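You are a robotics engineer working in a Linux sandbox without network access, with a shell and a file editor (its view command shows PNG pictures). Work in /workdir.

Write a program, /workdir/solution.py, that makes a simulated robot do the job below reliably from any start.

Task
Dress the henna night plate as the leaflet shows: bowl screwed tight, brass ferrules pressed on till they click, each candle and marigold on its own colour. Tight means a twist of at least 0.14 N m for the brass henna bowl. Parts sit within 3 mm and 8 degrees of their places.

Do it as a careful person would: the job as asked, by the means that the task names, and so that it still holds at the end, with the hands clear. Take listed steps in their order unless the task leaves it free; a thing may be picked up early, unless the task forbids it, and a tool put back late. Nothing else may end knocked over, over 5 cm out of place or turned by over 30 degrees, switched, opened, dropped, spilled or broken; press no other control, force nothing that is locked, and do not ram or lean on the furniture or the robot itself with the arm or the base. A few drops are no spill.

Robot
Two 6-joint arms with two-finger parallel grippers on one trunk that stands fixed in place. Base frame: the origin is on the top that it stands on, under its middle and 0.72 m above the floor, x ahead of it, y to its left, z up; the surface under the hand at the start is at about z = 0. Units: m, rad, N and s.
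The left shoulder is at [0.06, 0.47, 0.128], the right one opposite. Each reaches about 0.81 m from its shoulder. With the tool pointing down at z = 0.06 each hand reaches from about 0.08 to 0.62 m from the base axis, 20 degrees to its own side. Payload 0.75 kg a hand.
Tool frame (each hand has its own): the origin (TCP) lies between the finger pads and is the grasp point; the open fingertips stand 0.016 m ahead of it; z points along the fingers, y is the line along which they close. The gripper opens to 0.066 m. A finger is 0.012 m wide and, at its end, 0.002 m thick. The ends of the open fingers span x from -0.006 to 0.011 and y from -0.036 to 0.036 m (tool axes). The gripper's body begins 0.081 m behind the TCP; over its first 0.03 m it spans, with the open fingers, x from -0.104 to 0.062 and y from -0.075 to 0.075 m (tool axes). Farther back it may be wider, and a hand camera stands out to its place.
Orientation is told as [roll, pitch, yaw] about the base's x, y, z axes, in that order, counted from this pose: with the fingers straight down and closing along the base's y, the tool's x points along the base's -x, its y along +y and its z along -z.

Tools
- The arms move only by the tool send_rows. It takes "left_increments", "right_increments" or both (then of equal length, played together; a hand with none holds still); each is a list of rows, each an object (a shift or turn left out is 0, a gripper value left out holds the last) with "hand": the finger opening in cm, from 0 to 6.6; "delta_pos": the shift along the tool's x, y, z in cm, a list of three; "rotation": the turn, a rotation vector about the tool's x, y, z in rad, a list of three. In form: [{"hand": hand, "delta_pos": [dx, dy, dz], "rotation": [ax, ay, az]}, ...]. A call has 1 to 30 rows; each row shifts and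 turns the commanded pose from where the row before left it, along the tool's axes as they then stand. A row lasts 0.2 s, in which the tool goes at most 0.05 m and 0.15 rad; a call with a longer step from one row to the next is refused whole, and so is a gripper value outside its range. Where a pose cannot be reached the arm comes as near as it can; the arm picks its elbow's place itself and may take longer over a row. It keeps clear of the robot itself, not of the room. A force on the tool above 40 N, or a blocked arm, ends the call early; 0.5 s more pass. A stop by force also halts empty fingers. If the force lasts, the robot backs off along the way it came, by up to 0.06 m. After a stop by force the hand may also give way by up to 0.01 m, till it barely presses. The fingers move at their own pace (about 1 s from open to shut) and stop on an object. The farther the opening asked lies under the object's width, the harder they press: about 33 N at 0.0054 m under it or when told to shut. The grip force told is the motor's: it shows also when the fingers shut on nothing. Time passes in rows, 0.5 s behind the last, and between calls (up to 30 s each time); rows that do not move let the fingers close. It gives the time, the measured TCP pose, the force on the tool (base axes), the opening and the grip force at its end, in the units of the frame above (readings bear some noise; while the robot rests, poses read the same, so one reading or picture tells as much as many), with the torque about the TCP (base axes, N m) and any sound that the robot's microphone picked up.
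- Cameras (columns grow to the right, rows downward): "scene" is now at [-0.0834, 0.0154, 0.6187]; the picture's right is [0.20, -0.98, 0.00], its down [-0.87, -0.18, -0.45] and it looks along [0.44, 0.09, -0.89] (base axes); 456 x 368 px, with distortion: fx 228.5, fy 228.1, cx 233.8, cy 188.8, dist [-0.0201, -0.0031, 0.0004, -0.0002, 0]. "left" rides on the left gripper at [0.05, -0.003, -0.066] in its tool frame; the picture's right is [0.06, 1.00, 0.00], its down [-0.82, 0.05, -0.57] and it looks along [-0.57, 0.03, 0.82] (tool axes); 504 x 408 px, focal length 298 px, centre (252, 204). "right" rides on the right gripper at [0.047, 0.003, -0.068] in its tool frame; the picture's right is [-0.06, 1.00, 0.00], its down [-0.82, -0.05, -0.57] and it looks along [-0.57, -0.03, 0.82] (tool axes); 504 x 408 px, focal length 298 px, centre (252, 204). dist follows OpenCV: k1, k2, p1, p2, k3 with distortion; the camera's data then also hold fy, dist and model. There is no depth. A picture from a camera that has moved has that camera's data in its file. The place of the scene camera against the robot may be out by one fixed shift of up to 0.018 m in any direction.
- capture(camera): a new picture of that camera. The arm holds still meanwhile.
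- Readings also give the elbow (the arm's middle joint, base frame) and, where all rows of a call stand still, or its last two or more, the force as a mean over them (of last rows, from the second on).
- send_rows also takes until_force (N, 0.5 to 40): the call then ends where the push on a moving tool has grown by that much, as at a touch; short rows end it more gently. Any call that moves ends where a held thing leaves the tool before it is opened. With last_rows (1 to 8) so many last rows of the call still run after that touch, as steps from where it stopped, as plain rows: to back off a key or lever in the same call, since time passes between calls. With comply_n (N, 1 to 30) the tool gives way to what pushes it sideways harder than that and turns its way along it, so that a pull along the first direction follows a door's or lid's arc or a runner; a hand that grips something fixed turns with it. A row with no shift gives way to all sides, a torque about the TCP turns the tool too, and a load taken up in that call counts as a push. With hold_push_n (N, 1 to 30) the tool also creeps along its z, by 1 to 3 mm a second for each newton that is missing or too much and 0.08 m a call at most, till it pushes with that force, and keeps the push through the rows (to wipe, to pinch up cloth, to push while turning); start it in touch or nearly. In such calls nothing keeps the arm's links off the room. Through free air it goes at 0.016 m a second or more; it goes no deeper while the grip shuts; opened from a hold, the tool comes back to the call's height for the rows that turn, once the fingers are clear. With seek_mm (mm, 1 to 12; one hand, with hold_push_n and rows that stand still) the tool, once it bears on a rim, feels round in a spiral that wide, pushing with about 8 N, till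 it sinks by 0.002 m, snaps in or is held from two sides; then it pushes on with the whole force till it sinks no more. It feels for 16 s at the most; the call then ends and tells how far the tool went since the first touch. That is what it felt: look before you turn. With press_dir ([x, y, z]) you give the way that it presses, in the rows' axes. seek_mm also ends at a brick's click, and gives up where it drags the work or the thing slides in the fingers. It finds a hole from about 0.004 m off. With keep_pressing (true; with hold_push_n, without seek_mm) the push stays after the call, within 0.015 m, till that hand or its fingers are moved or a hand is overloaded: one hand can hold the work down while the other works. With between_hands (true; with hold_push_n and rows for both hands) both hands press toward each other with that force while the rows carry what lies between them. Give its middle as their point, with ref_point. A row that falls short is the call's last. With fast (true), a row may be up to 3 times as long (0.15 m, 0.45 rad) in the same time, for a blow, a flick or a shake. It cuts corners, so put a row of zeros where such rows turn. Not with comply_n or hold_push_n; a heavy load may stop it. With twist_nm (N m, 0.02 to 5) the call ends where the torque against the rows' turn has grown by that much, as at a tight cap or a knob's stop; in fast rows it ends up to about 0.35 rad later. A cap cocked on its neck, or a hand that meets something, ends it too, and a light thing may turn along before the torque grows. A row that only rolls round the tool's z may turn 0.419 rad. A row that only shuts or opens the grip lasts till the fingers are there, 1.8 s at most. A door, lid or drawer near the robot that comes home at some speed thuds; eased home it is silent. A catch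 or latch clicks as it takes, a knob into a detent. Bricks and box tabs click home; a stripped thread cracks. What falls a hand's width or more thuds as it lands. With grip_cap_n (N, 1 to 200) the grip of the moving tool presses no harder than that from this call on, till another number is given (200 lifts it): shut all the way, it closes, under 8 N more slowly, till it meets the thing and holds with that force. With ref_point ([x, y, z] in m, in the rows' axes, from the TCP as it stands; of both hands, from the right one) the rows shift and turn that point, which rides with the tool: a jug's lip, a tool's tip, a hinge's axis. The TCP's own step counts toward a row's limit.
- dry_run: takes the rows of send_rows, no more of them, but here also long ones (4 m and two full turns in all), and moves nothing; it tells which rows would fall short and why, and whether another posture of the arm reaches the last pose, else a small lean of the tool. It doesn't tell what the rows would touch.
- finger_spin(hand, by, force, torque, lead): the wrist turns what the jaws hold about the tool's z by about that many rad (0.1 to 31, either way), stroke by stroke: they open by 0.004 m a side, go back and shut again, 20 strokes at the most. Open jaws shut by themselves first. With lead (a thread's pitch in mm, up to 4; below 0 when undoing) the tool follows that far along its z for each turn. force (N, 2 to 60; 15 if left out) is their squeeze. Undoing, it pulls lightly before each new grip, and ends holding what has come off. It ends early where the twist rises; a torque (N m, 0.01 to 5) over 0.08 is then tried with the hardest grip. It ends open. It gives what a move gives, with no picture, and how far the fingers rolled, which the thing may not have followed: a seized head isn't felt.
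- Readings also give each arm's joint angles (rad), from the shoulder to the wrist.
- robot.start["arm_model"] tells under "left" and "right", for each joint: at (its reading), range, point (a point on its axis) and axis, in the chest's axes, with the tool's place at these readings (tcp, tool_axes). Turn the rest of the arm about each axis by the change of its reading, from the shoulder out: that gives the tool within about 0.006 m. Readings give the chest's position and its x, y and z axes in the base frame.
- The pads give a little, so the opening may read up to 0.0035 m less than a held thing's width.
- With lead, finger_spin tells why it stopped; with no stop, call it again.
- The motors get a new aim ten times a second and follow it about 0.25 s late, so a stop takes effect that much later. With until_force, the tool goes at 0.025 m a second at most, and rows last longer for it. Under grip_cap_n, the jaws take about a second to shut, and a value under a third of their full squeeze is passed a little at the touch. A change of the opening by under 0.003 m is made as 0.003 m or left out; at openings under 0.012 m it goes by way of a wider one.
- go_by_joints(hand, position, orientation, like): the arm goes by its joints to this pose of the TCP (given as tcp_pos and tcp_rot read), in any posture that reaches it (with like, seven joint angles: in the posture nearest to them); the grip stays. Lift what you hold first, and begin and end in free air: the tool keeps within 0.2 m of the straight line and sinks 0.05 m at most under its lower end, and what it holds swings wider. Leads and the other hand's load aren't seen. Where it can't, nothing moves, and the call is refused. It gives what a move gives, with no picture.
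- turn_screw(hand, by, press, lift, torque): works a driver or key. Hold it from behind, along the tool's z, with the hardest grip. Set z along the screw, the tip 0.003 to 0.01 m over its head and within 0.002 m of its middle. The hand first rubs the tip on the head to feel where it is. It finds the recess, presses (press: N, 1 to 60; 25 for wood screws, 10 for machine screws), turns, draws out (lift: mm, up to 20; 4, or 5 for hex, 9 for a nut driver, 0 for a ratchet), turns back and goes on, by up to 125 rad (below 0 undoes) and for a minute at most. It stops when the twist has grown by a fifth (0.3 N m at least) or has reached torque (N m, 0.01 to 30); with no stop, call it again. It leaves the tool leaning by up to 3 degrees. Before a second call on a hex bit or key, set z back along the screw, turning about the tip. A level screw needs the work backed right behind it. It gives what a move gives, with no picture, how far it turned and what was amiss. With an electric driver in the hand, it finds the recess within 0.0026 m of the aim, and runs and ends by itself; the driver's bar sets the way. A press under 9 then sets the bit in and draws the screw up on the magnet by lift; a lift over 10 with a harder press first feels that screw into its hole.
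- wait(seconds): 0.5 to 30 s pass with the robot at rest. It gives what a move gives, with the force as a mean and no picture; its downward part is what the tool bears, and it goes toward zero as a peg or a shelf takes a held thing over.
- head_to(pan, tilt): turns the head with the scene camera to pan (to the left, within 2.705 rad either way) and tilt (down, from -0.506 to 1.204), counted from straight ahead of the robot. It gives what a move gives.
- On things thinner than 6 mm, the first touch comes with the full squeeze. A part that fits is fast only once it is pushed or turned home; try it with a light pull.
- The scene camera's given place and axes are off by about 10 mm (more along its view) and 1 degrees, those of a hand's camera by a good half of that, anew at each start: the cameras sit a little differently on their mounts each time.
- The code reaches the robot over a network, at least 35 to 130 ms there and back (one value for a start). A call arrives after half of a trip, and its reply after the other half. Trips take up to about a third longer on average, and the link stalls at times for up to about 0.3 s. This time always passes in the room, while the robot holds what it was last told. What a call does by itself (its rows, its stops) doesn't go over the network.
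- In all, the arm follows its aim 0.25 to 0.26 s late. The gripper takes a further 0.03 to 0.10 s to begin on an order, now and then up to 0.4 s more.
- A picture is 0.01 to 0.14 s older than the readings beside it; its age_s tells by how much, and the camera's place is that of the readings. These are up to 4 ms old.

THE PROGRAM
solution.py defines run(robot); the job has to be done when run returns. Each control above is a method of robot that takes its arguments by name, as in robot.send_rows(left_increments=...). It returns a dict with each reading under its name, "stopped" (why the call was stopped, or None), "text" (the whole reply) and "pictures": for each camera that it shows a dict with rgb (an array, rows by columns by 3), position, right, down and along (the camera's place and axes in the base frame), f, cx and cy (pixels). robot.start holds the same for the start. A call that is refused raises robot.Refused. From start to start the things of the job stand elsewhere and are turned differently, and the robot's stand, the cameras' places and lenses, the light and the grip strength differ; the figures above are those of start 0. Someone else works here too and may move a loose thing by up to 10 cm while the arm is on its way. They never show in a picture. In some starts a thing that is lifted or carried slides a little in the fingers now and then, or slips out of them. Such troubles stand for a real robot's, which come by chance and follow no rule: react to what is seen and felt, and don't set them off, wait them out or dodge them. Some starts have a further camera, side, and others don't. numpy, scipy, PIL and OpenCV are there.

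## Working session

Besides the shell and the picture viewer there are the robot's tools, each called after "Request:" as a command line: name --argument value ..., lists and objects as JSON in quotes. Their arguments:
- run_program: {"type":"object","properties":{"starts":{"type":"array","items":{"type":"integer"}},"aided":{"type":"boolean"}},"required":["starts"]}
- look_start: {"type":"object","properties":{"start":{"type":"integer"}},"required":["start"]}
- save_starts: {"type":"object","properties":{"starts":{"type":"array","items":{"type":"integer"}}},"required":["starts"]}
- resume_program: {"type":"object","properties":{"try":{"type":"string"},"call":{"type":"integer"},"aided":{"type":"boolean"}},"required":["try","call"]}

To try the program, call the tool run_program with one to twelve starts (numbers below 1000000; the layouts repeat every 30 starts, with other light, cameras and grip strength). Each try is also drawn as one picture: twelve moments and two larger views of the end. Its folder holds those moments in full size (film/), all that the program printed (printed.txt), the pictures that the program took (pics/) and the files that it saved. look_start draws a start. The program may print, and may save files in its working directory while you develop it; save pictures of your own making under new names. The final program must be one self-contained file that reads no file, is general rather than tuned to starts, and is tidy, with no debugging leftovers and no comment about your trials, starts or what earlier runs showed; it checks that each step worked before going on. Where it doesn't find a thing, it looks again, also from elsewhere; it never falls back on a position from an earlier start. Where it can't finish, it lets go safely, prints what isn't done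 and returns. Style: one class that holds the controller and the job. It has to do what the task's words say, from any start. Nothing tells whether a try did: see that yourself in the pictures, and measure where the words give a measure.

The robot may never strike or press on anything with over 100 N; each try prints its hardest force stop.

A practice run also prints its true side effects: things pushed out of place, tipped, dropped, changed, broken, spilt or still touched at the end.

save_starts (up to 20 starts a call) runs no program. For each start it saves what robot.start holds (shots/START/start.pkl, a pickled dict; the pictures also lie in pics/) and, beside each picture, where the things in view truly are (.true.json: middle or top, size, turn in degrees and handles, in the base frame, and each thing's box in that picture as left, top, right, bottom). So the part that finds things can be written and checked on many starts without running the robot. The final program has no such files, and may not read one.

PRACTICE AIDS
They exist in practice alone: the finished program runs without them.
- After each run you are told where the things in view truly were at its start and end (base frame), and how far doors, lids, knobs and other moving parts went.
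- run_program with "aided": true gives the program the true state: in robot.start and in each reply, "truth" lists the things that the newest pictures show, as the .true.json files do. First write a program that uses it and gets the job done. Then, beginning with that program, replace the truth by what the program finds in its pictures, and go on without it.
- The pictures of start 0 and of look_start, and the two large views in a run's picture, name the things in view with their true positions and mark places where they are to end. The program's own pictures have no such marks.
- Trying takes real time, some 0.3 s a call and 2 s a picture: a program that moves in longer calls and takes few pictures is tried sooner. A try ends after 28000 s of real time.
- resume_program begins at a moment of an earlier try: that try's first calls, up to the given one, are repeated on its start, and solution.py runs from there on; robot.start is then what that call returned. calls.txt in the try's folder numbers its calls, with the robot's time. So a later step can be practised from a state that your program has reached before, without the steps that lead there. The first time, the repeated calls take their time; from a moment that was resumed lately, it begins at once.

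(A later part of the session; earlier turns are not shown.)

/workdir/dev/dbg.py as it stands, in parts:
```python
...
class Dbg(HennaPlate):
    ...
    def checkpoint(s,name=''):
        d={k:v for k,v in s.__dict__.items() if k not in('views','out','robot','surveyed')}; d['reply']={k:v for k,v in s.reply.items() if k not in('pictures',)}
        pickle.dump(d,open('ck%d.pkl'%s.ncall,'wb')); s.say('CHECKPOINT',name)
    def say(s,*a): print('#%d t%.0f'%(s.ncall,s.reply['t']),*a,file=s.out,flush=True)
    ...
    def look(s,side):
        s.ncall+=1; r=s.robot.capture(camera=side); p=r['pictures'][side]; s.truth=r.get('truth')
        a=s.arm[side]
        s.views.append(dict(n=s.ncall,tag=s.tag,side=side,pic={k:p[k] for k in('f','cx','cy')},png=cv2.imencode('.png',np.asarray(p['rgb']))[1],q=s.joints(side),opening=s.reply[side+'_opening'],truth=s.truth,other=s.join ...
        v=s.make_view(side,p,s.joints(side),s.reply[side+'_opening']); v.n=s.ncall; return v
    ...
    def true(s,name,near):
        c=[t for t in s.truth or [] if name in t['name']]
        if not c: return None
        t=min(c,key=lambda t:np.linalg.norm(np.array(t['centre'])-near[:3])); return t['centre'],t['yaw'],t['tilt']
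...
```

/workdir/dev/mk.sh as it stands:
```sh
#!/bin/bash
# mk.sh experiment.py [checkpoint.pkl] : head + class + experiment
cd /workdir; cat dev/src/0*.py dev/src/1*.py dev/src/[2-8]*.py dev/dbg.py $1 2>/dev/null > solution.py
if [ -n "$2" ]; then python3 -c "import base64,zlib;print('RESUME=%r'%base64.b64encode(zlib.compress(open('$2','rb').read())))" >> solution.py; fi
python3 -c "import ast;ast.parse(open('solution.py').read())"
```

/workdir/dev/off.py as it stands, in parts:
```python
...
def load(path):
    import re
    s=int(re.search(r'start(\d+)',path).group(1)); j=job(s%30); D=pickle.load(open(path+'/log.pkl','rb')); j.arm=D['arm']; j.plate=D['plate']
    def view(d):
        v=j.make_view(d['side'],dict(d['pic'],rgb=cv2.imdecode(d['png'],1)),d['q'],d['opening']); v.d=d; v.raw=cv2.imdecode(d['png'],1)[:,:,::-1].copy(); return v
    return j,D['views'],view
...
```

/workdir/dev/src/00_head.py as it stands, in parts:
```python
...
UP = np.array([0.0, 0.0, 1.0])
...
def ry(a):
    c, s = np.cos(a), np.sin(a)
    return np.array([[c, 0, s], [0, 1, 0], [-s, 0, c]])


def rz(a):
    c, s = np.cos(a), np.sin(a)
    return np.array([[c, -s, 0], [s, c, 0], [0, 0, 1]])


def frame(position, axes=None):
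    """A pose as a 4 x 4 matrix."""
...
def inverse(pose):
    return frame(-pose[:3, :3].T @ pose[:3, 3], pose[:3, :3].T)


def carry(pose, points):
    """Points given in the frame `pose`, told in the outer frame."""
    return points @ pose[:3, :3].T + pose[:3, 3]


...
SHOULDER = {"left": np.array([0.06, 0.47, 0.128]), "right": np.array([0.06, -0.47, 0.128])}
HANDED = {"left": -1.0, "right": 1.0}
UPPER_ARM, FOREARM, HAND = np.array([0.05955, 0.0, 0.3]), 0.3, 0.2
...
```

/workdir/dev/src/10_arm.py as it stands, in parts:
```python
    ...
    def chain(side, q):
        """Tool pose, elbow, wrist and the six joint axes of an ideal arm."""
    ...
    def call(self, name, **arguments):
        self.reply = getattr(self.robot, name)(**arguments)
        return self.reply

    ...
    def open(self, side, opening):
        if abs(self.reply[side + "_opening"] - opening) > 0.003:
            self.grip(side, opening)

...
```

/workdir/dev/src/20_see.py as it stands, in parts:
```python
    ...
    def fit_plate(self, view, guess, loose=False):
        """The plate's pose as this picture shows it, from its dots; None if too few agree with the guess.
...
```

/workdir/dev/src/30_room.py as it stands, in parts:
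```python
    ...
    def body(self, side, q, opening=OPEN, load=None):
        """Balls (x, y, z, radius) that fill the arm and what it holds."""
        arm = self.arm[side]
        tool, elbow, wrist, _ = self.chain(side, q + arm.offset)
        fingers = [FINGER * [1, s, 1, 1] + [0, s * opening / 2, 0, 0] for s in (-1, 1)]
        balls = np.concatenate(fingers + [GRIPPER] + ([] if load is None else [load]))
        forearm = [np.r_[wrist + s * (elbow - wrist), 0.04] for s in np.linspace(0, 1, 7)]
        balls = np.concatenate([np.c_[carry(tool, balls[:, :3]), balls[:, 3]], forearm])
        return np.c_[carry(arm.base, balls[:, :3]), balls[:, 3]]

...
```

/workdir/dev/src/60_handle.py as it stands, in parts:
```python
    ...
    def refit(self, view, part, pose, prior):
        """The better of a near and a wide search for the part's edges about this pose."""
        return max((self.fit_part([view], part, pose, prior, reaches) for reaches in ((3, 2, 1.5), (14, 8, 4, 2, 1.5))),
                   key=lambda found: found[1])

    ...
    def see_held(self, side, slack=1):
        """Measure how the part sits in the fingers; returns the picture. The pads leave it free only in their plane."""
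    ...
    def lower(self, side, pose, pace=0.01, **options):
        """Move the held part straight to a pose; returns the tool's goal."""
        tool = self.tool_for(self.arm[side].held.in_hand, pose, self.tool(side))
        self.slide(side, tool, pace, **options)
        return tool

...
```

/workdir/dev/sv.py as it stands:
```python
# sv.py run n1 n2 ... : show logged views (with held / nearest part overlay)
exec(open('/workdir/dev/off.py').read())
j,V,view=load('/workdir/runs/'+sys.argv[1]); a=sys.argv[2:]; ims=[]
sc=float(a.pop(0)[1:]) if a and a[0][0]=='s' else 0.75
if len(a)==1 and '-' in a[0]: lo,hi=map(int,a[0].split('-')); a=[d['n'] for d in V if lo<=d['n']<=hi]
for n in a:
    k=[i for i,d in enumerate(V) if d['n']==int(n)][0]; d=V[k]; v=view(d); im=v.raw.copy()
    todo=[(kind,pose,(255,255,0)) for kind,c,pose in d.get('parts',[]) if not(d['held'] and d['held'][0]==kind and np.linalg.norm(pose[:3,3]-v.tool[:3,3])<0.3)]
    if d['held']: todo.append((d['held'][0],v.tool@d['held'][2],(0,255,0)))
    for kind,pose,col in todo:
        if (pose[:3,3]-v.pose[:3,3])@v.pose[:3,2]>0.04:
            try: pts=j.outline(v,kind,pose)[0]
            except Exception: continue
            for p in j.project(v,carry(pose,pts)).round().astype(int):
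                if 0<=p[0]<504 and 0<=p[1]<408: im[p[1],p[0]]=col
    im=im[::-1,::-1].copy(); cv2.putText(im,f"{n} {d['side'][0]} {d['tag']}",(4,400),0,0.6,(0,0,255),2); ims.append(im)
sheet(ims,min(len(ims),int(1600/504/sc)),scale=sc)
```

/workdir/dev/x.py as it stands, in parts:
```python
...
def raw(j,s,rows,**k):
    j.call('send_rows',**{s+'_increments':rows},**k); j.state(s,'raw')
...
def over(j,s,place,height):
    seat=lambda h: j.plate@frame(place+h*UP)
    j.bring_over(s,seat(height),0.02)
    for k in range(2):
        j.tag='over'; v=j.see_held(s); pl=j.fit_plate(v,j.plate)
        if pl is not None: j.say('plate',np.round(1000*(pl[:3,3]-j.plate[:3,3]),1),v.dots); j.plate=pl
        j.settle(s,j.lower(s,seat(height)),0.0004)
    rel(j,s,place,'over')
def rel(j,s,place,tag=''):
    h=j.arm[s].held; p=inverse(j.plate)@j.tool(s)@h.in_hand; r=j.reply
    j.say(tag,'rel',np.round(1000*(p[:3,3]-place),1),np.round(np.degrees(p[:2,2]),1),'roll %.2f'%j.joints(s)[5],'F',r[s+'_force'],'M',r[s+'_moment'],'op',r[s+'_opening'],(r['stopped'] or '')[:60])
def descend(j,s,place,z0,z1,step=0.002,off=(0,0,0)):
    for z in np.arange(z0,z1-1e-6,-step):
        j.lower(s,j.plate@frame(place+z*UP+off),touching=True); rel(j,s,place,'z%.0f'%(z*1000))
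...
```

Request:
run_program --starts '[1,3,4]' --aided true

```text
start 1: the program ran to its end; ended at 376 s after 200 calls; force stops 0; side effects: none; picture: runs/014_start1/film.png
truly, at the start (base frame, m): henna night plate middle [0.33, 0.058, 0.011], turned -76.0 degrees; candle middle [0.385, -0.195, 0.039], turned 180.0 degrees; plastic marigold middle [0.024, 0.109, 0.018], turned -53.0 degrees; candle middle [0.445, -0.195, 0.039], turned 180.0 degrees; plastic marigold middle [0.104, 0.299, 0.018], turned 69.0 degrees; candle middle [0.385, -0.255, 0.039], turned 180.0 degrees; plastic marigold middle [0.118, 0.207, 0.018], turned -28.0 degrees; candle middle [0.445, -0.255, 0.039], turned 180.0 degrees; plastic marigold middle [0.486, 0.334, 0.018], turned 156.0 degrees; brass henna bowl middle [0.321, 0.372, 0.025], turned -98.0 degrees; candle ferrule middle [0.243, -0.21, 0.013], turned -83.0 degrees; candle ferrule middle [0.208, -0.281, 0.013], turned -150.0 degrees; candle ferrule middle [0.143, -0.074, 0.013], turned 41.0 degrees; candle ferrule middle [0.048, -0.101, 0.013], turned 27.0 degrees; leaflet middle [0.606, 0.051, 0.133], turned -91.0 degrees; lac bangle middle [0.32, -0.445, 0.006], turned -90.0 degrees
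truly, at the end (base frame, m): henna night plate middle [0.33, 0.058, 0.011], turned -76.0 degrees; candle middle [0.385, -0.195, 0.039], turned 180.0 degrees; plastic marigold middle [0.024, 0.109, 0.018], turned -53.0 degrees; candle middle [0.445, -0.195, 0.039], turned 180.0 degrees; plastic marigold middle [0.104, 0.299, 0.018], turned 69.0 degrees; candle middle [0.385, -0.255, 0.039], turned 180.0 degrees; plastic marigold middle [0.118, 0.207, 0.018], turned -28.0 degrees; candle middle [0.134, -0.133, 0.039], turned -129.0 degrees; plastic marigold middle [0.214, -0.098, 0.018], turned 81.0 degrees; brass henna bowl middle [0.131, 0.093, 0.025], turned -158.0 degrees; candle ferrule middle [0.243, -0.21, 0.013], turned -83.0 degrees; candle ferrule middle [0.208, -0.281, 0.013], turned -150.0 degrees; candle ferrule middle [0.148, -0.036, 0.017], turned -43.0 degrees; candle ferrule middle [0.048, -0.101, 0.013], turned 27.0 degrees; lac bangle middle [0.32, -0.445, 0.006], turned -90.0 degrees

start 3: the program ran to its end; ended at 380 s after 217 calls; force stops 0; side effects: none; picture: runs/014_start3/film.png
truly, at the start (base frame, m): henna night plate middle [0.245, 0.022, 0.011], turned 173.0 degrees; candle middle [0.385, -0.195, 0.039], turned 180.0 degrees; plastic marigold middle [0.247, 0.361, 0.018], turned -114.0 degrees; candle middle [0.445, -0.195, 0.039], turned 180.0 degrees; plastic marigold middle [0.361, 0.18, 0.018], turned -103.0 degrees; candle middle [0.385, -0.255, 0.039], turned 180.0 degrees; plastic marigold middle [0.174, 0.292, 0.018], turned 131.0 degrees; candle middle [0.445, -0.255, 0.039], turned 180.0 degrees; plastic marigold middle [0.129, 0.213, 0.018], turned -90.0 degrees; brass henna bowl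 middle [0.379, 0.374, 0.025], turned -44.0 degrees; candle ferrule middle [0.475, -0.356, 0.013], turned 28.0 degrees; candle ferrule middle [0.275, -0.29, 0.013], turned 105.0 degrees; candle ferrule middle [0.436, -0.105, 0.013], turned 56.0 degrees; candle ferrule middle [0.39, -0.362, 0.013], turned 92.0 degrees; leaflet middle [0.609, 0.054, 0.133], turned -94.0 degrees; lac bangle middle [0.32, -0.445, 0.006], turned -90.0 degrees
truly, at the end (base frame, m): henna night plate middle [0.245, 0.022, 0.011], turned 173.0 degrees; candle middle [0.385, -0.195, 0.039], turned 180.0 degrees; plastic marigold middle [0.247, 0.361, 0.018], turned -114.0 degrees; candle middle [0.176, -0.165, 0.039], turned -143.0 degrees; plastic marigold middle [0.361, 0.18, 0.018], turned -103.0 degrees; candle middle [0.385, -0.255, 0.039], turned 180.0 degrees; plastic marigold middle [0.174, 0.292, 0.018], turned 131.0 degrees; candle middle [0.445, -0.255, 0.039], turned 180.0 degrees; plastic marigold middle [0.146, 0.203, 0.018], turned -85.0 degrees; brass henna bowl middle [0.096, -0.116, 0.025], turned 141.0 degrees; candle ferrule middle [0.475, -0.356, 0.013], turned 28.0 degrees; candle ferrule middle [0.275, -0.29, 0.013], turned 105.0 degrees; candle ferrule middle [0.097, 0.14, 0.017], turned -29.0 degrees; candle ferrule middle [0.39, -0.362, 0.013], turned 92.0 degrees; lac bangle middle [0.225, -0.445, 0.006], turned -90.0 degrees; lac bangle middle [0.32, -0.445, 0.006], turned -90.0 degrees

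start 4: the program ran to its end; ended at 137 s after 78 calls; force stops 0; side effects: none; picture: runs/014_start4/film.png
truly, at the start (base frame, m): henna night plate middle [0.277, 0.028, 0.011], turned -88.0 degrees; candle middle [0.385, -0.195, 0.039], turned 180.0 degrees; plastic marigold middle [0.246, 0.435, 0.018], turned 29.0 degrees; candle middle [0.445, -0.195, 0.039], turned 180.0 degrees; plastic marigold middle [0.348, 0.353, 0.018], turned -8.0 degrees; candle middle [0.385, -0.255, 0.039], turned 180.0 degrees; plastic marigold middle [0.085, 0.099, 0.018], turned 86.0 degrees; candle middle [0.445, -0.255, 0.039], turned 180.0 degrees; plastic marigold middle [0.438, 0.38, 0.018], turned 74.0 degrees; brass henna bowl middle [0.05, 0.242, 0.025], turned 33.0 degrees; candle ferrule middle [0.141, -0.259, 0.013], turned -130.0 degrees; candle ferrule middle [0.316, -0.154, 0.013], turned 108.0 degrees; candle ferrule middle [0.37, 0.2, 0.013], turned -29.0 degrees; candle ferrule middle [0.263, -0.217, 0.013], turned -75.0 degrees; leaflet middle [0.614, -0.014, 0.133], turned -89.0 degrees
truly, at the end (base frame, m): henna night plate middle [0.277, 0.028, 0.011], turned -88.0 degrees; candle middle [0.385, -0.195, 0.039], turned 180.0 degrees; plastic marigold middle [0.246, 0.435, 0.018], turned 29.0 degrees; candle middle [0.445, -0.195, 0.039], turned 180.0 degrees; plastic marigold middle [0.348, 0.353, 0.018], turned -8.0 degrees; candle middle [0.385, -0.255, 0.039], turned 180.0 degrees; plastic marigold middle [0.085, 0.099, 0.018], turned 86.0 degrees; candle middle [0.445, -0.255, 0.039], turned 180.0 degrees; plastic marigold middle [0.438, 0.38, 0.018], turned 74.0 degrees; brass henna bowl middle [0.05, 0.242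, 0.025], turned 33.0 degrees; candle ferrule middle [0.141, -0.259, 0.013], turned -130.0 degrees; candle ferrule middle [0.316, -0.154, 0.013], turned 108.0 degrees; candle ferrule middle [0.37, 0.2, 0.013], turned -29.0 degrees; candle ferrule middle [0.263, -0.217, 0.013], turned -75.0 degrees; lac bangle middle [0.32, -0.445, 0.006], turned -90.0 degrees; lac bangle middle [0.225, -0.445, 0.006], turned -90.0 degrees
TROUBLE bowl stopped in row 20 (left hand): the arm was blocked (upper arm on something outside); the commanded pose is now the measured one
```

```bash
cd /workdir && cut -c1-200 runs/014_start1/dbg.txt; cut -c1-200 runs/014_start4/dbg.txt | tail -5
```

```text
#41 t67 ready [0.3309 0.0537 0.004 ]
#76 t133 leaflet [0.5133 0.0453 0.    ] [array([ 0.408, -0.232,  0.   ]), array([0.272, 0.272, 0.   ])]
#76 t133 bowl brass (array([0.327, 0.368, 0.035]), 1)
#76 t133 ferrule brass (array([ 0.144, -0.075,  0.013]), 90)
#76 t133 ferrule brass (array([ 0.206, -0.284,  0.013]), 90)
#76 t133 ferrule brass (array([ 0.047, -0.102,  0.014]), 90)
#76 t133 ferrule brass (array([ 0.241, -0.213,  0.012]), 90)
#76 t133 marigold pink (array([0.492, 0.327, 0.026]), 0)
#76 t133 marigold pink (array([0.11 , 0.299, 0.026]), 0)
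#76 t133 marigold orange (array([0.026, 0.11 , 0.024]), 0)
#76 t133 marigold orange (array([0.122, 0.206, 0.026]), 0)
#76 t133 candle green (array([ 0.442, -0.26 ,  0.039]), 1)
#76 t133 candle green (array([ 0.443, -0.201,  0.04 ]), 0)
#76 t133 candle red (array([ 0.383, -0.2  ,  0.04 ]), 0)
#76 t133 candle red (array([ 0.382, -0.26 ,  0.039]), 1)
#76 t133 CHECKPOINT surveyed
#81 t147 inspect bowl brass [0.3275 0.3684 0.0349] -> [0.3272 0.3682 0.0345] [-0.0102  0.0052  0.9999] q 0.53 ([0.321, 0.372, 0.025], -98.0, 0)
#81 t147 plan bowl left 0 6.02 0.0 None
#83 t151 standing bowl [-0.4 -0.2  0.8] [-0.0044  0.004   1.    ] q 0.89 col 0.65 low 0.0012
#85 t154 at l [328.  367.9  49.2] roll 0.10 F [-0.1, -0.4, 2.8] M [0.05, 0.18, 0.04] op 0.0659 0.1 
#86 t155 shut l [328.1 367.9  49.1] roll 0.10 F [-1.5, -0.2, 4.1] M [0.17, -0.1, 0.0] op 0.0554 33.0 
#88 t157 held bowl [1.4 0.  7. ] [ 0.007  0.001 -1.   ] q 0.83 op 0.0554
#88 t157 CHECKPOINT holding bowl
#90 t163 held bowl [1.3 0.  7.2] [ 0.011  0.002 -1.   ] q 0.83 op 0.0554
#91 t165 near l foot [132.6  92.8   4.1] roll 0.06 F [0.7, 0.1, 2.3] M [0.18, 0.04, -0.02] op 0.0554 32.6 
#92 t166 down l foot [132.5  92.    0.7] roll 0.06 F [0.5, 1.7, 16.0] M [0.17, 0.01, 0.03] op 0.0554 33.0 
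#98 t176 inspect bowl brass [0.1324 0.092  0.0347] -> [0.1329 0.0919 0.0344] [0.0031 0.0048 1.    ] q 0.54 ([0.131, 0.093, 0.025], -158.0, 0)
#104 t192 inspect ferrule brass [ 0.1438 -0.0752  0.0134] -> [ 0.1427 -0.0756  0.0131] [ 0.7684  0.64   -0.0011] q 0.50 ([0.143, -0.074, 0.013], 41.0, 91)
#104 t192 openness [0.6 0.6]
#104 t192 plan ferrule left -40 3.14 1.84 (array([0.18 , 0.156, 0.   ]), array([0., 0., 1.]))
#109 t210 standing ferrule [-0.1  1.3  0.2] [ 0.7644  0.6447 -0.0069] q 0.69 col 0.64 low -0.0006
#112 t214 at l [143.7 -72.6  21.3] roll -1.93 F [-4.3, 8.5, 2.8] M [-0.07, -0.06, 0.17] op 0.0419 0.1 
#113 t215 shut l [143.6 -71.6  20.5] roll -1.93 F [-3.9, 8.4, 2.3] M [-0.05, -0.14, 0.11] op 0.0256 32.6 
#115 t217 held ferrule [4.1 0.5 6.5] [ 0.646 -0.025 -0.763] q 0.72 op 0.0256
#118 t228 held ferrule [4.1 0.4 6.3] [ 0.651 -0.024 -0.759] q 0.72 op 0.0256
#119 t230 near l foot [180.6 158.3   3.3] roll 0.36 F [-2.1, 2.6, 0.4] M [-0.04, -0.06, -0.01] op 0.0256 33.1 
#120 t231 down l foot [180.2 158.5   1.1] roll 0.36 F [-2.5, 8.1, 10.8] M [0.19, -0.09, -0.09] op 0.0256 33.3 
#127 t243 inspect ferrule brass [0.1802 0.1583 0.0181] -> [0.1797 0.1581 0.0165] [0.0074 0.0003 1.    ] q 0.39 ([0.177, 0.16, 0.017], -33.0, 0)
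#127 t243 openness [0.48 0.26]
#127 t243 plan ferrule left 0 4.97 0.0 None
#130 t249 standing ferrule [-0.2  0.2  1.7] [-0.0023  0.0084  1.    ] q 0.65 col 0.54 low 0.0011
#133 t252 at l [180.2 155.9  24.7] roll -0.10 F [0.1, -0.7, 2.9] M [0.14, 0.12, 0.1] op 0.0416 0.0 
#134 t254 shut l [180.2 156.1  23.8] roll -0.09 F [0.3, -1.9, 4.4] M [0.15, 0.15, 0.06] op 0.0253 32.8 
#136 t255 held ferrule [2.7 0.1 5.9] [ 0.007  0.011 -1.   ] q 0.82 op 0.0253
#136 t255 CHECKPOINT holding ferrule
#139 t264 held ferrule [2.7 0.1 6. ] [ 0.005  0.01  -1.   ] q 0.83 op 0.0253
#140 t266 near l foot [147.8 -36.2   4.6] roll -0.07 F [0.5, -0.9, 3.2] M [0.17, 0.07, -0.02] op 0.0253 33.3 
#141 t267 down l foot [147.8 -36.1   1. ] roll -0.07 F [-0.8, 2.8, 6.9] M [0.17, -0.06, -0.02] op 0.0253 33.1 
#148 t282 inspect ferrule brass [ 0.1478 -0.0361  0.018 ] -> [ 0.1483 -0.0376  0.0166] [0.003  0.0023 1.    ] q 0.48 ([0.148, -0.036, 0.017], -43.0, 0)
#148 t282 openness [-0.13  0.32]
#154 t294 inspect marigold pink [0.4917 0.3272 0.026 ] -> [0.4917 0.3273 0.0254] [0.0007 0.0005 1.    ] q 0.65 ([0.486, 0.334, 0.018], 156.0, 0)
#154 t294 plan marigold left 30 0.26 0.2 None
#157 t298 standing marigold [ 0.3 -0.2  0. ] [ 0.0049 -0.0001  1.    ] q 0.76 col 0.75 low 0.0003
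#160 t302 at l [492.6 326.4  31. ] roll 1.23 F [7.6, -4.3, -3.5] M [0.15, 0.08, 0.11] op 0.048 0.0 
#161 t304 shut l [492.2 327.   31. ] roll 1.23 F [4.4, -2.3, -0.4] M [-0.21, -0.07, -0.04] op 0.031 16.3 
#163 t305 held marigold [3.6 0.2 5.7] [-0.49  -0.014 -0.871] q 0.53 op 0.031
#163 t305 CHECKPOINT holding marigold
#166 t315 held marigold [3.6 0.2 5.7] [-0.486 -0.015 -0.874] q 0.69 op 0.031
#167 t317 near l foot [210.9 -99.5   3.3] roll 0.44 F [-1.2, 5.4, 1.5] M [-0.13, -0.03, -0.03] op 0.031 16.0 
#168 t318 down l foot [ 212.2 -100.6    0.5] roll 0.45 F [-2.1, 8.5, 6.7] M [0.18, 0.12, 0.08] op 0.031 15.8 
#175 t333 inspect marigold pink [ 0.2122 -0.1005  0.0255] -> [ 0.2125 -0.1008  0.0259] [-0.0007  0.0021  1.    ] q 0.62 ([0.214, -0.098, 0.018], 81.0, 0)
#179 t339 inspect candle green [ 0.4419 -0.2601  0.0393] -> [ 0.4413 -0.2604  0.0398] [ 0.0078 -0.011   0.9999] q 0.54 ([0.445, -0.255, 0.039], 180.0, 0)
#179 t339 plan candle right 20 0.26 0.06 None
#182 t348 standing candle [-0.3  0.1  1.8] [-0.0365 -0.0159  0.9992] q 0.69 col 0.88 low 0.0013
#185 t352 at r [ 439.7 -260.4   67.4] roll 0.40 F [5.5, 3.6, -2.1] M [-0.08, 0.03, -0.02] op 0.0339 0.0 
#186 t353 shut r [ 439.4 -260.3   67.5] roll 0.41 F [6.1, 3.7, -0.6] M [0.13, 0.0, 0.02] op 0.0166 17.4 
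#188 t355 held candle [3.4 0.4 9.8] [-0.321  0.01  -0.947] q 0.51 op 0.0166
#188 t355 CHECKPOINT holding candle
#191 t364 held candle [3.7 0.4 9.3] [-0.313  0.01  -0.95 ] q 0.49 op 0.0166
#192 t365 near r foot [ 133.4 -132.9    5.3] roll 0.30 F [-0.3, 1.4, 3.8] M [-0.18, 0.06, -0.05] op 0.0166 17.1 
#193 t367 down r foot [ 134.4 -129.7    1.9] roll 0.32 F [1.6, -1.1, 11.4] M [-0.29, 0.02, -0.06] op 0.0166 17.7 
#200 t376 inspect candle green [ 0.1343 -0.1301  0.0419] -> [ 0.1332 -0.1344  0.0397] [-0.0047 -0.005   1.    ] q 0.59 ([0.134, -0.133, 0.039], -129.0, 0)
#76 t126 candle red (array([ 0.385, -0.254,  0.039]), 0)
#76 t126 candle red (array([ 0.386, -0.194,  0.039]), 0)
#76 t126 CHECKPOINT surveyed
#78 t137 TEXT send_rows ['the left upper arm leant on something, up to 43 N', 'hardest press of base, trunk or arm so far: 41 N', 'stopped in row 20 (left hand): the arm was blocked (upper arm on some
#78 t137 TROUBLE stopped in row 20 (left hand): the arm was blocked (upper arm on something outside); the commanded pose is now the measured one
```

View /workdir/runs/014_start4/film.png

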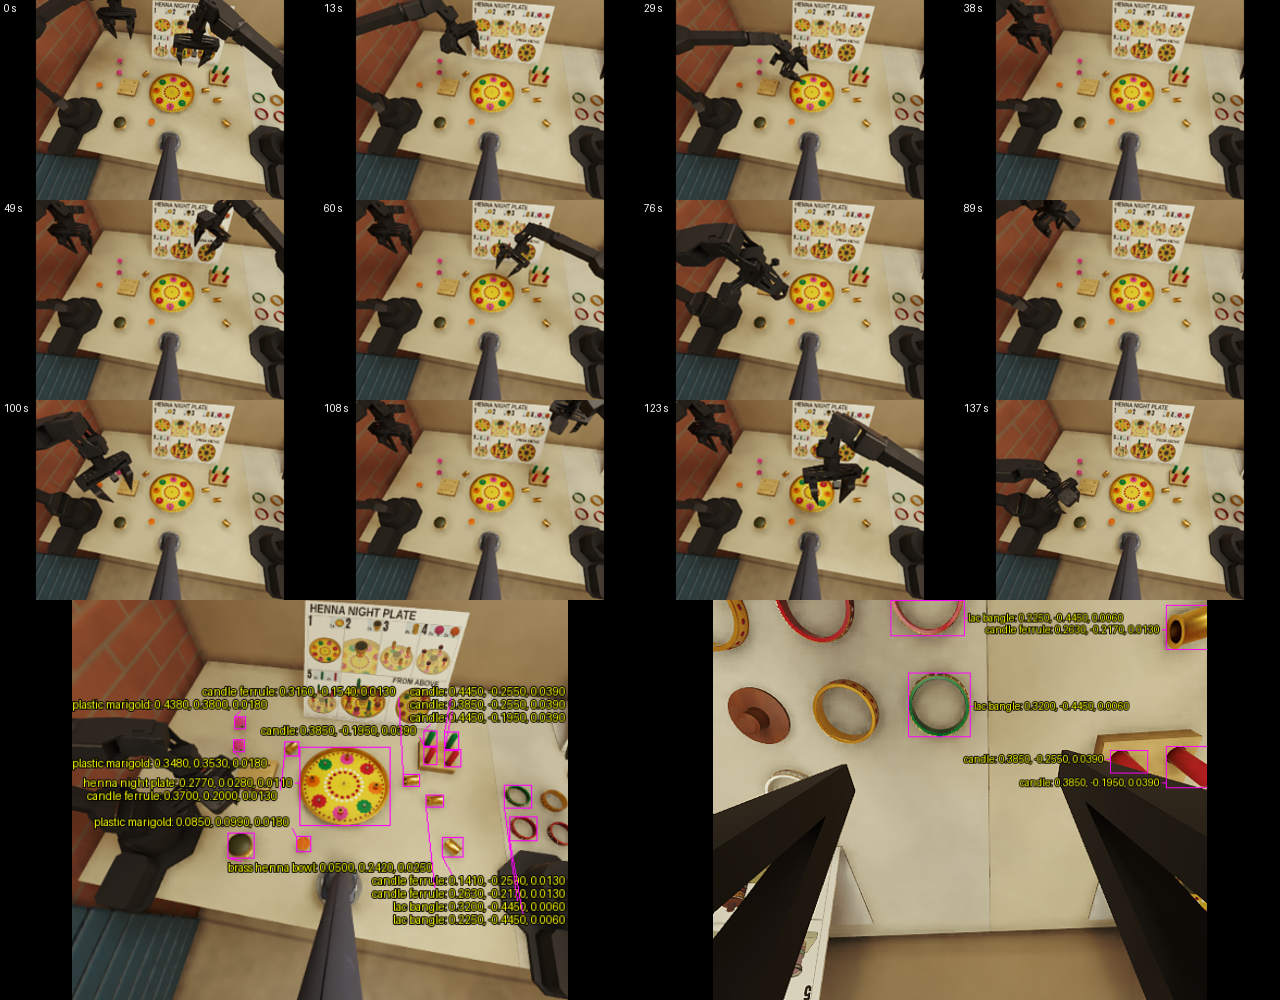

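```bash
cd /workdir && tail -3 runs/014_start4/calls.txt | cut -c1-300; grep -v "^#76" runs/014_start3/dbg.txt | cut -c1-200 | grep -v "at \|shut\|near" ; cat > /tmp/a.py <<'EOF'
exec(open('/workdir/dev/off.py').read())
j,V,view=load('runs/014_start4')
q=j.arm['left'].command; T,el,wr,ax=j.chain('left',q); print(q,T[:3,3],el,wr)
up=rz(-q[0])@ry(q[1]); print(SHOULDER['left']+up@np.array([0,0,0.3]))
print(max((j.chain(d['side'],d['q'])[1][1],d['q'][1]) for d in V))
EOF
python3 /tmp/a.py
```

```text
76 125.6 s capture
77 132.5 s send_rows
78 137.0 s send_rows
#41 t66 ready [0.2478 0.0201 0.004 ]
#75 t131 leaflet [0.5187 0.056  0.    ] [array([ 0.42 , -0.224,  0.   ]), array([0.272, 0.272, 0.   ])]
#75 t131 bowl brass (array([0.383, 0.372, 0.034]), 0)
#75 t131 ferrule brass (array([ 0.439, -0.107,  0.013]), 90)
#75 t131 ferrule brass (array([ 0.477, -0.358,  0.012]), 90)
#75 t131 ferrule brass (array([ 0.392, -0.364,  0.013]), 90)
#75 t131 ferrule brass (array([ 0.277, -0.291,  0.014]), 89)
#75 t131 marigold pink (array([0.133, 0.212, 0.026]), 0)
#75 t131 marigold pink (array([0.364, 0.178, 0.009]), 178)
#75 t131 marigold orange (array([0.177, 0.291, 0.025]), 0)
#75 t131 marigold orange (array([0.251, 0.36 , 0.026]), 0)
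#75 t131 candle green (array([ 0.447, -0.197,  0.04 ]), 1)
#75 t131 candle green (array([ 0.447, -0.257,  0.038]), 1)
#75 t131 candle red (array([ 0.387, -0.197,  0.039]), 1)
#75 t131 candle red (array([ 0.387, -0.257,  0.039]), 1)
#75 t131 CHECKPOINT surveyed
#80 t143 inspect bowl brass [0.3832 0.372  0.0342] -> [0.3832 0.3721 0.0339] [-0.0085  0.0117  0.9999] q 0.54 ([0.379, 0.374, 0.025], -44.0, 0)
#80 t143 plan bowl left 0 6.02 0.0 None
#82 t147 standing bowl [-0.6 -0.   1. ] [-0.002   0.0085  1.    ] q 0.89 col 0.63 low 0.0007
#88 t153 held bowl [1.3 0.3 6.2] [ 0.006  0.006 -1.   ] q 0.84 op 0.0559
#88 t153 CHECKPOINT holding bowl
#91 t163 held bowl [1.2 0.3 6.4] [ 0.009  0.006 -1.   ] q 0.84 op 0.0559
#93 t166 down l foot [  97.9 -116.7    1.3] roll -1.83 F [-0.9, 8.3, 11.3] M [0.03, -0.07, 0.02] op 0.0559 33.1 
#100 t183 inspect bowl brass [ 0.098  -0.1162  0.0353] -> [ 0.0978 -0.1168  0.0348] [-0.0014 -0.0158  0.9999] q 0.57 ([0.096, -0.116, 0.025], 141.0, 0)
#104 t192 inspect ferrule brass [ 0.4389 -0.1068  0.0128] -> [ 0.4388 -0.1065  0.0134] [ 0.5658  0.8245 -0.0036] q 0.55 ([0.436, -0.105, 0.013], 56.0, 91)
#104 t192 openness [0.6 0. ]
#104 t192 plan ferrule right 90 0.0 2.4 (array([ 0.276 , -0.197 ,  0.0138]), array([0., 1., 0.]))
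#107 t200 standing ferrule [ 0.1 -0.1  0.5] [ 0.5684  0.8227 -0.0103] q 0.70 col 0.79 low -0.0001
#113 t207 held ferrule [ 5.3 -0.  10.7] [-1.    -0.009 -0.003] q 0.64 op 0.0253
#115 t211 held ferrule [ 5.2  0.  10.8] [-1.    -0.008  0.004] q 0.68 op 0.0253
#117 t215 down r foot [ 275.3 -196.8   13.4] roll -0.59 F [-1.2, -1.2, 16.8] M [-0.24, 0.25, 0.02] op 0.0253 33.0 
#125 t230 inspect ferrule brass [ 0.2752 -0.1798  0.0135] -> [ 0.2776 -0.1796  0.0131] [-0.0101  0.9999 -0.0031] q 0.50 ([0.275, -0.178, 0.014], 5.0, 91)
#125 t230 openness [0.6 0.6]
#125 t230 plan ferrule right 50 0.0 1.39 (array([0.1 , 0.14, 0.  ]), array([0., 0., 1.]))
#129 t241 standing ferrule [-0.   0.1 -0.1] [-0.0087  0.9999 -0.0074] q 0.72 col 0.63 low -0.0009
#134 t247 held ferrule [2.6 0.1 7.2] [-0.775  0.    -0.632] q 0.65 op 0.0253
#137 t257 held ferrule [2.7 0.1 6.7] [-0.769  0.001 -0.639] q 0.68 op 0.0253
#139 t260 down r foot [100.3 141.2  -0.1] roll -1.66 F [-0.3, -3.4, 5.7] M [-0.13, -0.05, 0.15] op 0.0253 32.9 
#146 t275 inspect ferrule brass [0.1004 0.1412 0.0169] -> [0.1    0.1418 0.0175] [0.0012 0.0018 1.    ] q 0.22 ([0.097, 0.143, 0.017], -27.0, 0)
#146 t275 openness [0.6 0.6]
#146 t275 plan ferrule left 0 4.97 0.01 None
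#149 t281 standing ferrule [-0.3  0.5  0.8] [0.0003 0.0063 1.    ] q 0.54 col 0.37 low 0.0012
#155 t287 held ferrule [7.3 0.3 8.5] [ 0.019  0.    -1.   ] q 0.77 op 0.0245
#155 t287 CHECKPOINT holding ferrule
#157 t288 held ferrule [7.4 0.3 8.4] [ 0.025  0.001 -1.   ] q 0.78 op 0.0245
#159 t291 down l foot [100.7 139.6   2. ] roll 0.11 F [0.9, 6.2, 19.9] M [0.25, 0.06, 0.01] op 0.0245 33.0 
#166 t302 inspect ferrule brass [0.1007 0.1396 0.019 ] -> [0.1006 0.1388 0.017 ] [-0.0009 -0.0006  1.    ] q 0.22 ([0.097, 0.14, 0.017], -29.0, 0)
#166 t302 openness [0.6 0.6]
#170 t307 inspect marigold pink [0.1325 0.2118 0.0258] -> [0.1322 0.2115 0.0253] [-0.0021 -0.0003  1.    ] q 0.55 ([0.129, 0.213, 0.018], -90.0, 0)
#170 t307 plan marigold left 30 5.76 0.23 None
#174 t318 standing marigold [0.3 0.7 0.8] [-0.001  -0.0064  1.    ] q 0.77 col 0.89 low 0.0010
#180 t324 held marigold [4.9 0.6 6.3] [-0.48  -0.069 -0.875] q 0.72 op 0.0319
#180 t324 CHECKPOINT holding marigold
#182 t326 held marigold [4.8 0.6 6.5] [-0.486 -0.071 -0.871] q 0.72 op 0.0319
#184 t329 down l foot [150.1 201.8   0.7] roll 1.80 F [-0.7, 1.6, 12.1] M [0.24, -0.1, 0.15] op 0.0319 12.4 
#191 t338 inspect marigold pink [0.1499 0.2018 0.0257] -> [0.1494 0.2017 0.026 ] [ 0.0004 -0.0016  1.    ] q 0.73 ([0.146, 0.203, 0.018], -85.0, 0)
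#197 t348 inspect candle green [ 0.4469 -0.1973  0.04  ] -> [ 0.4471 -0.1968  0.0398] [-0.0029  0.0009  1.    ] q 0.55 ([0.445, -0.195, 0.039], 180.0, 0)
#197 t348 plan candle right 20 0.26 0.07 None
#200 t353 standing candle [0.6 0.1 0.7] [-0.0448 -0.0083  0.999 ] q 0.67 col 0.88 low 0.0001
#205 t360 held candle [4.5 0.1 7.1] [-0.265 -0.007 -0.964] q 0.48 op 0.0167
#205 t360 CHECKPOINT holding candle
#208 t368 held candle [5.1 0.1 6.2] [-0.253 -0.012 -0.967] q 0.52 op 0.0167
#210 t371 down r foot [ 182.6 -158.7    3.1] roll 0.53 F [0.9, -0.6, 15.6] M [-0.29, 0.07, -0.03] op 0.0167 20.1 
#217 t380 inspect candle green [ 0.1822 -0.1596  0.043 ] -> [ 0.1806 -0.164   0.0366] [-0.0194 -0.0168  0.9997] q 0.33 ([0.176, -0.165, 0.039], -143.0, 0)
[ 1.2281 -0.5755  2.4686  0.179   1.1026 -0.9281] [0.0977 0.2698 0.1219] [0.0219 0.5767 0.4121] [0.1175 0.3087 0.3171]
[0.0051 0.6238 0.3797]
(np.float64(0.5150732236858959), np.float64(-0.34828136906169926))
```

```bash
cd /workdir && python3 - <<'EOF'
p='dev/src/30_room.py'; s=open(p).read()
s=s.replace('''        balls = np.concatenate([np.c_[carry(tool, balls[:, :3]), balls[:, 3]], forearm])
''','''        crank = np.r_[SHOULDER[side] + rz(HANDED[side] * q[0]) @ ry(q[1]) @ (UPPER_ARM * UP), 0.04]
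        balls = np.concatenate([np.c_[carry(tool, balls[:, :3]), balls[:, 3]], forearm, [crank]])
''')
open(p,'w').write(s)
EOF
python3 dev/sv.py 014_start3 s0.75 144 146 149 155 215 217
cat > dev/e9.py <<'EOF'
@guarded
def run(j):
    s='left'; c=np.zeros(3)
    over(j,s,c,0.018)
    descend(j,s,c,0.016,-0.002); j.see_held(s); j.checkpoint('down')
    for k in range(6):
        raw(j,s,[{'rotation':[0,0,-0.3]}]*5 if k<1 else [{'rotation':[0,0,0.25]}]*3,twist_nm=0.3); rel(j,s,c)
    v=j.see_held(s); j.say(j.true('bowl',j.plate[:3,3]),j.true('plate',j.plate[:3,3]))
EOF
cat dev/x.py dev/e9.py > /tmp/e.py && dev/mk.sh /tmp/e.py runs/014_start1/ck88.pkl && echo ok
```

```text
ok
```

Request:
resume_program --try "014_start1" --call 88 --aided true

```text
start 1: the program ran to its end; ended at 188 s after 29 calls; force stops 0; side effects: henna bowl is still touched; picture: runs/015_start1/film.png
truly, at the start (base frame, m): henna night plate middle [0.33, 0.058, 0.011], turned -76.0 degrees; candle middle [0.385, -0.195, 0.039], turned 180.0 degrees; plastic marigold middle [0.024, 0.109, 0.018], turned -53.0 degrees; candle middle [0.445, -0.195, 0.039], turned 180.0 degrees; plastic marigold middle [0.104, 0.299, 0.018], turned 69.0 degrees; candle middle [0.385, -0.255, 0.039], turned 180.0 degrees; plastic marigold middle [0.118, 0.207, 0.018], turned -28.0 degrees; candle middle [0.445, -0.255, 0.039], turned 180.0 degrees; plastic marigold middle [0.486, 0.334, 0.018], turned 156.0 degrees; brass henna bowl middle [0.321, 0.372, 0.025], turned -98.0 degrees; candle ferrule middle [0.243, -0.21, 0.013], turned -83.0 degrees; candle ferrule middle [0.208, -0.281, 0.013], turned -150.0 degrees; candle ferrule middle [0.143, -0.074, 0.013], turned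 41.0 degrees; candle ferrule middle [0.048, -0.101, 0.013], turned 27.0 degrees; leaflet middle [0.606, 0.051, 0.133], turned -91.0 degrees; lac bangle middle [0.32, -0.445, 0.006], turned -90.0 degrees
truly, at the end (base frame, m): henna night plate middle [0.333, 0.056, 0.011], turned -66.0 degrees; candle middle [0.385, -0.195, 0.039], turned 180.0 degrees; plastic marigold middle [0.024, 0.109, 0.018], turned -53.0 degrees; candle middle [0.445, -0.195, 0.039], turned 180.0 degrees; plastic marigold middle [0.104, 0.299, 0.018], turned 69.0 degrees; candle middle [0.385, -0.255, 0.039], turned 180.0 degrees; plastic marigold middle [0.118, 0.207, 0.018], turned -28.0 degrees; candle middle [0.445, -0.255, 0.039], turned 180.0 degrees; brass henna bowl middle [0.333, 0.056, 0.032], turned 44.0 degrees; candle ferrule middle [0.243, -0.21, 0.013], turned -83.0 degrees; candle ferrule middle [0.208, -0.281, 0.013], turned -150.0 degrees; candle ferrule middle [0.143, -0.074, 0.013], turned 41.0 degrees; candle ferrule middle [0.048, -0.101, 0.013], turned 27.0 degrees; lac bangle middle [0.32, -0.445, 0.006], turned -90.0 degrees; lac bangle middle [0.225, -0.445, 0.006], turned -90.0 degrees; leaflet middle [0.606, 0.051, 0.133], turned -91.0 degrees
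```

View /workdir/dev/a.png

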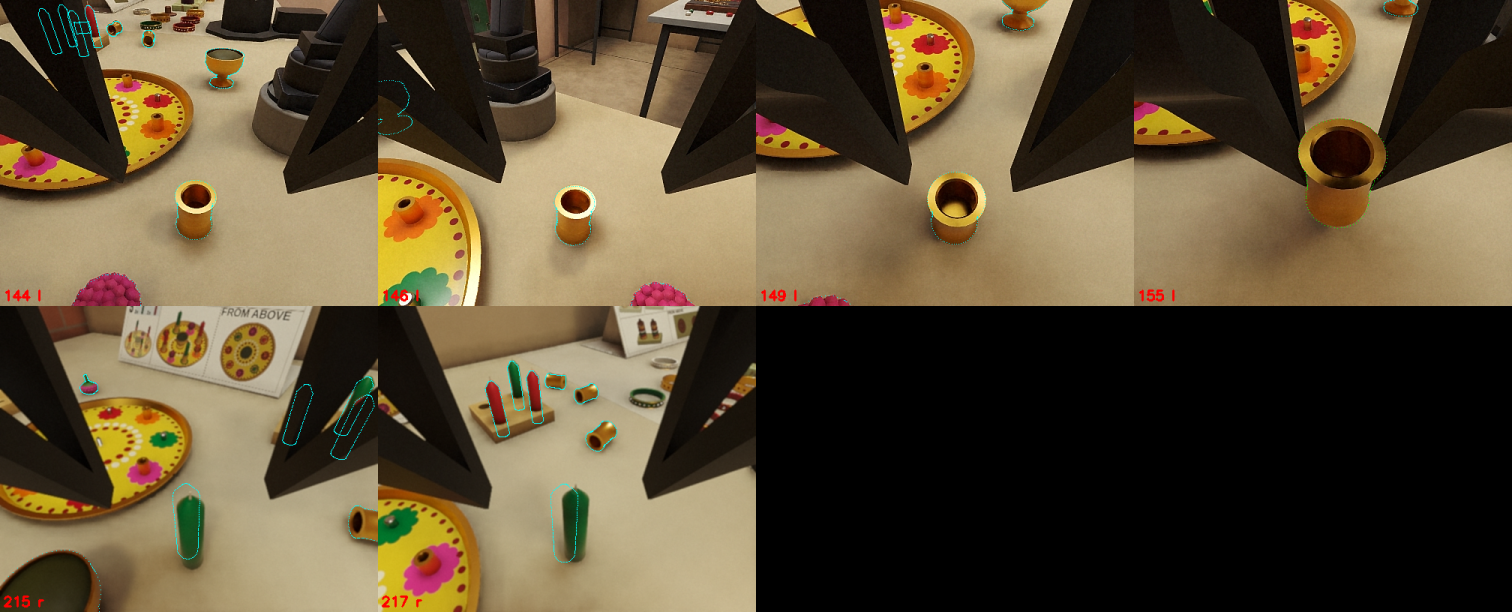

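```bash
cd /workdir && cut -c1-220 runs/015_start1/dbg.txt; python3 dev/sv.py 015_start1 s0.75 89-120
```

```text
#90 t163 held bowl [1.3 0.  7.2] [ 0.009  0.002 -1.   ] q 0.83 op 0.0554
#90 t163 plate [0.1 0.1 0.2] 29
#94 t166 held bowl [1.4 0.  7.1] [ 0.008  0.003 -1.   ] q 0.83 op 0.0554
#94 t166 plate [-0.2 -0.1 -0.4] 29
#99 t171 over rel [-1.1 -0.1 18.7] [0.3 0.1] roll 0.08 F [1.0, -0.9, 2.1] M [0.14, 0.09, -0.05] op 0.0554 
#100 t172 z16 rel [ 0.2 -0.2 14.8] [0.1 0. ] roll 0.08 F [-1.4, 2.1, 0.3] M [-0.07, -0.16, 0.01] op 0.0554 
#101 t173 z14 rel [ 0.1  0.  14.5] [-0.1 -0.1] roll 0.08 F [-6.5, 8.1, -1.2] M [-0.04, -0.03, -0.03] op 0.0554 
#102 t174 z12 rel [-0.1 -0.1 12.5] [-0.2  0. ] roll 0.08 F [0.6, -1.2, 2.1] M [0.09, 0.19, 0.02] op 0.0554 
#103 t174 z10 rel [-0.1 -0.1 11.2] [-0.2  0. ] roll 0.08 F [0.4, 0.6, 1.9] M [0.1, 0.2, 0.03] op 0.0554 
#104 t175 z8 rel [1.  0.  8.4] [-0.2  0. ] roll 0.08 F [1.2, -1.1, 2.0] M [0.1, 0.18, 0.06] op 0.0554 
#105 t176 z6 rel [ 0.5 -0.1  7.3] [-0.2  0. ] roll 0.08 F [0.1, -0.6, 1.5] M [0.08, 0.18, 0.04] op 0.0554 
#106 t177 z4 rel [ 0.3 -0.2  4.4] [-0.1 -0. ] roll 0.08 F [0.1, -0.6, 2.7] M [-0.29, 0.5, -0.06] op 0.0554 
#107 t178 z2 rel [ 0.3 -0.2  4.3] [-0.1 -0. ] roll 0.08 F [0.8, -0.9, 5.7] M [-0.2, 0.48, 0.04] op 0.0554 
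#108 t179 z0 rel [ 0.3 -0.2  4.3] [-0.1 -0. ] roll 0.08 F [1.7, -1.6, 14.0] M [-0.03, 0.45, 0.02] op 0.0554 
#109 t180 z-2 rel [-0.1 -0.4  4.2] [-0.1  0. ] roll 0.08 F [-0.2, 1.0, 16.0] M [0.14, 0.33, -0.02] op 0.0554 
#110 t180 held bowl [1.4 0.  7. ] [ 0.008  0.004 -1.   ] q 0.83 op 0.0554
#110 t180 CHECKPOINT down
#111 t182 TEXT send_rows ['stopped in row 3 (left hand): the torque grew by the amount asked; the commanded pose is now the measured one']
#111 t182 raw l foot [331.1  52.    7. ] roll 0.17 F [-2.4, 2.7, -4.9] M [-0.36, -0.11, 0.01] op 0.0557 33.1 stopped in row 3 (left hand): the torque
#111 t182  rel [-1.7  0.1  3.2] [0.3 0.1] roll 0.17 F [-2.4, 2.7, -4.9] M [-0.36, -0.11, 0.01] op 0.0557 stopped in row 3 (left hand): the torque grew by the amount 
#112 t183 raw l foot [331.6  52.3   6.8] roll -0.58 F [2.8, -5.7, 5.2] M [0.24, -0.11, 0.06] op 0.0557 32.9 
#112 t183  rel [-1.5 -0.5  3. ] [ 0.2 -0.3] roll -0.58 F [2.8, -5.7, 5.2] M [0.24, -0.11, 0.06] op 0.0557 
#113 t184 raw l foot [332.3  52.2   7. ] roll -1.33 F [0.2, 0.4, -4.7] M [0.08, -0.09, 0.04] op 0.0557 33.0 
#113 t184  rel [-1.8 -1.1  3.2] [-0.2 -0.4] roll -1.33 F [0.2, 0.4, -4.7] M [0.08, -0.09, 0.04] op 0.0557 
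#114 t185 raw l foot [334.   52.4   6.9] roll -2.08 F [0.7, -1.2, -2.7] M [0.09, -0.11, 0.01] op 0.0557 33.1 
#114 t185  rel [-2.  -2.8  3.1] [-0.6 -0.4] roll -2.08 F [0.7, -1.2, -2.7] M [0.09, -0.11, 0.01] op 0.0557 
#115 t187 raw l foot [334.3  51.9   6.8] roll -2.83 F [-1.7, 3.7, -3.4] M [-0.56, 0.18, 0.06] op 0.0557 32.8 
#115 t187  rel [-2.5 -3.   3. ] [-0.7 -0.1] roll -2.83 F [-1.7, 3.7, -3.4] M [-0.56, 0.18, 0.06] op 0.0557 
#116 t188 TEXT send_rows ['left hand out of reach, approached as far as the arm can: row 2 (row 2: joint 6 at its end (1 is at the shoulder); short by 0.001 m and 0.244 rad)']
#116 t188 raw l foot [334.5  51.7   6.8] roll -3.05 F [-0.8, 2.2, -1.3] M [-0.46, 0.48, 0.08] op 0.0557 33.3 
#116 t188  rel [-2.7 -3.2  3. ] [-0.8  0.1] roll -3.05 F [-0.8, 2.2, -1.3] M [-0.46, 0.48, 0.08] op 0.0557 
#117 t188 held bowl [ 1.3 -0.   5.9] [ 0.002  0.002 -1.   ] q 0.84 op 0.0557
#117 t188 ([0.333, 0.056, 0.032], 44.0, 0) ([0.333, 0.056, 0.011], -66.0, 0)
```

View /workdir/dev/a.png

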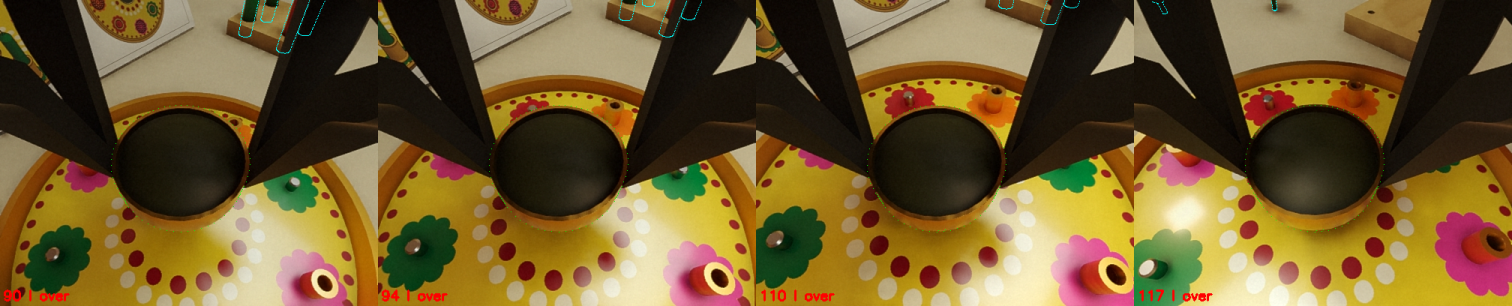

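```bash
cd /workdir && tail -9 runs/015_start1/calls.txt | head -3; cat > dev/e9.py <<'EOF'
def check(j,s,tag=''):
    j.tag=tag; v=j.look(s); b=j.parts[0]; pl=j.fit_plate(v,j.plate)
    old=j.plate@frame(0.003*UP); pose,q=j.refit(v,b,old,lambda p:np.r_[(p[:3,3]-old[:3,3])/0.003,p[:2,2]/0.02])
    j.say(tag,'bowl',None if pl is None else np.round(1000*(inverse(pl)@pose)[:3,3],1),round(q,2),'plate',None if pl is None else (np.round(1000*pl[:3,3],1),round(np.degrees(np.arctan2(pl[1,0],pl[0,0])),1)),j.true('bowl',j.plate[:3,3]),j.true('plate',j.plate[:3,3]))
@guarded
def run(j):
    s='left'; c=np.zeros(3)
    j.lower(s,j.plate@frame(0.004*UP),touching=True); rel(j,s,c); check(j,s)
    for k in range(5):
        j.call('finger_spin',hand=s,by=6.0,force=20,torque=0.2,lead=1.25); rel(j,s,c); check(j,s)
EOF
cat dev/x.py dev/e9.py > /tmp/e.py && dev/mk.sh /tmp/e.py runs/015_start1/ck110.pkl && echo ok
```

```text
109 180.2 s send_rows
110 180.4 s capture
111 181.5 s send_rows
ok
```

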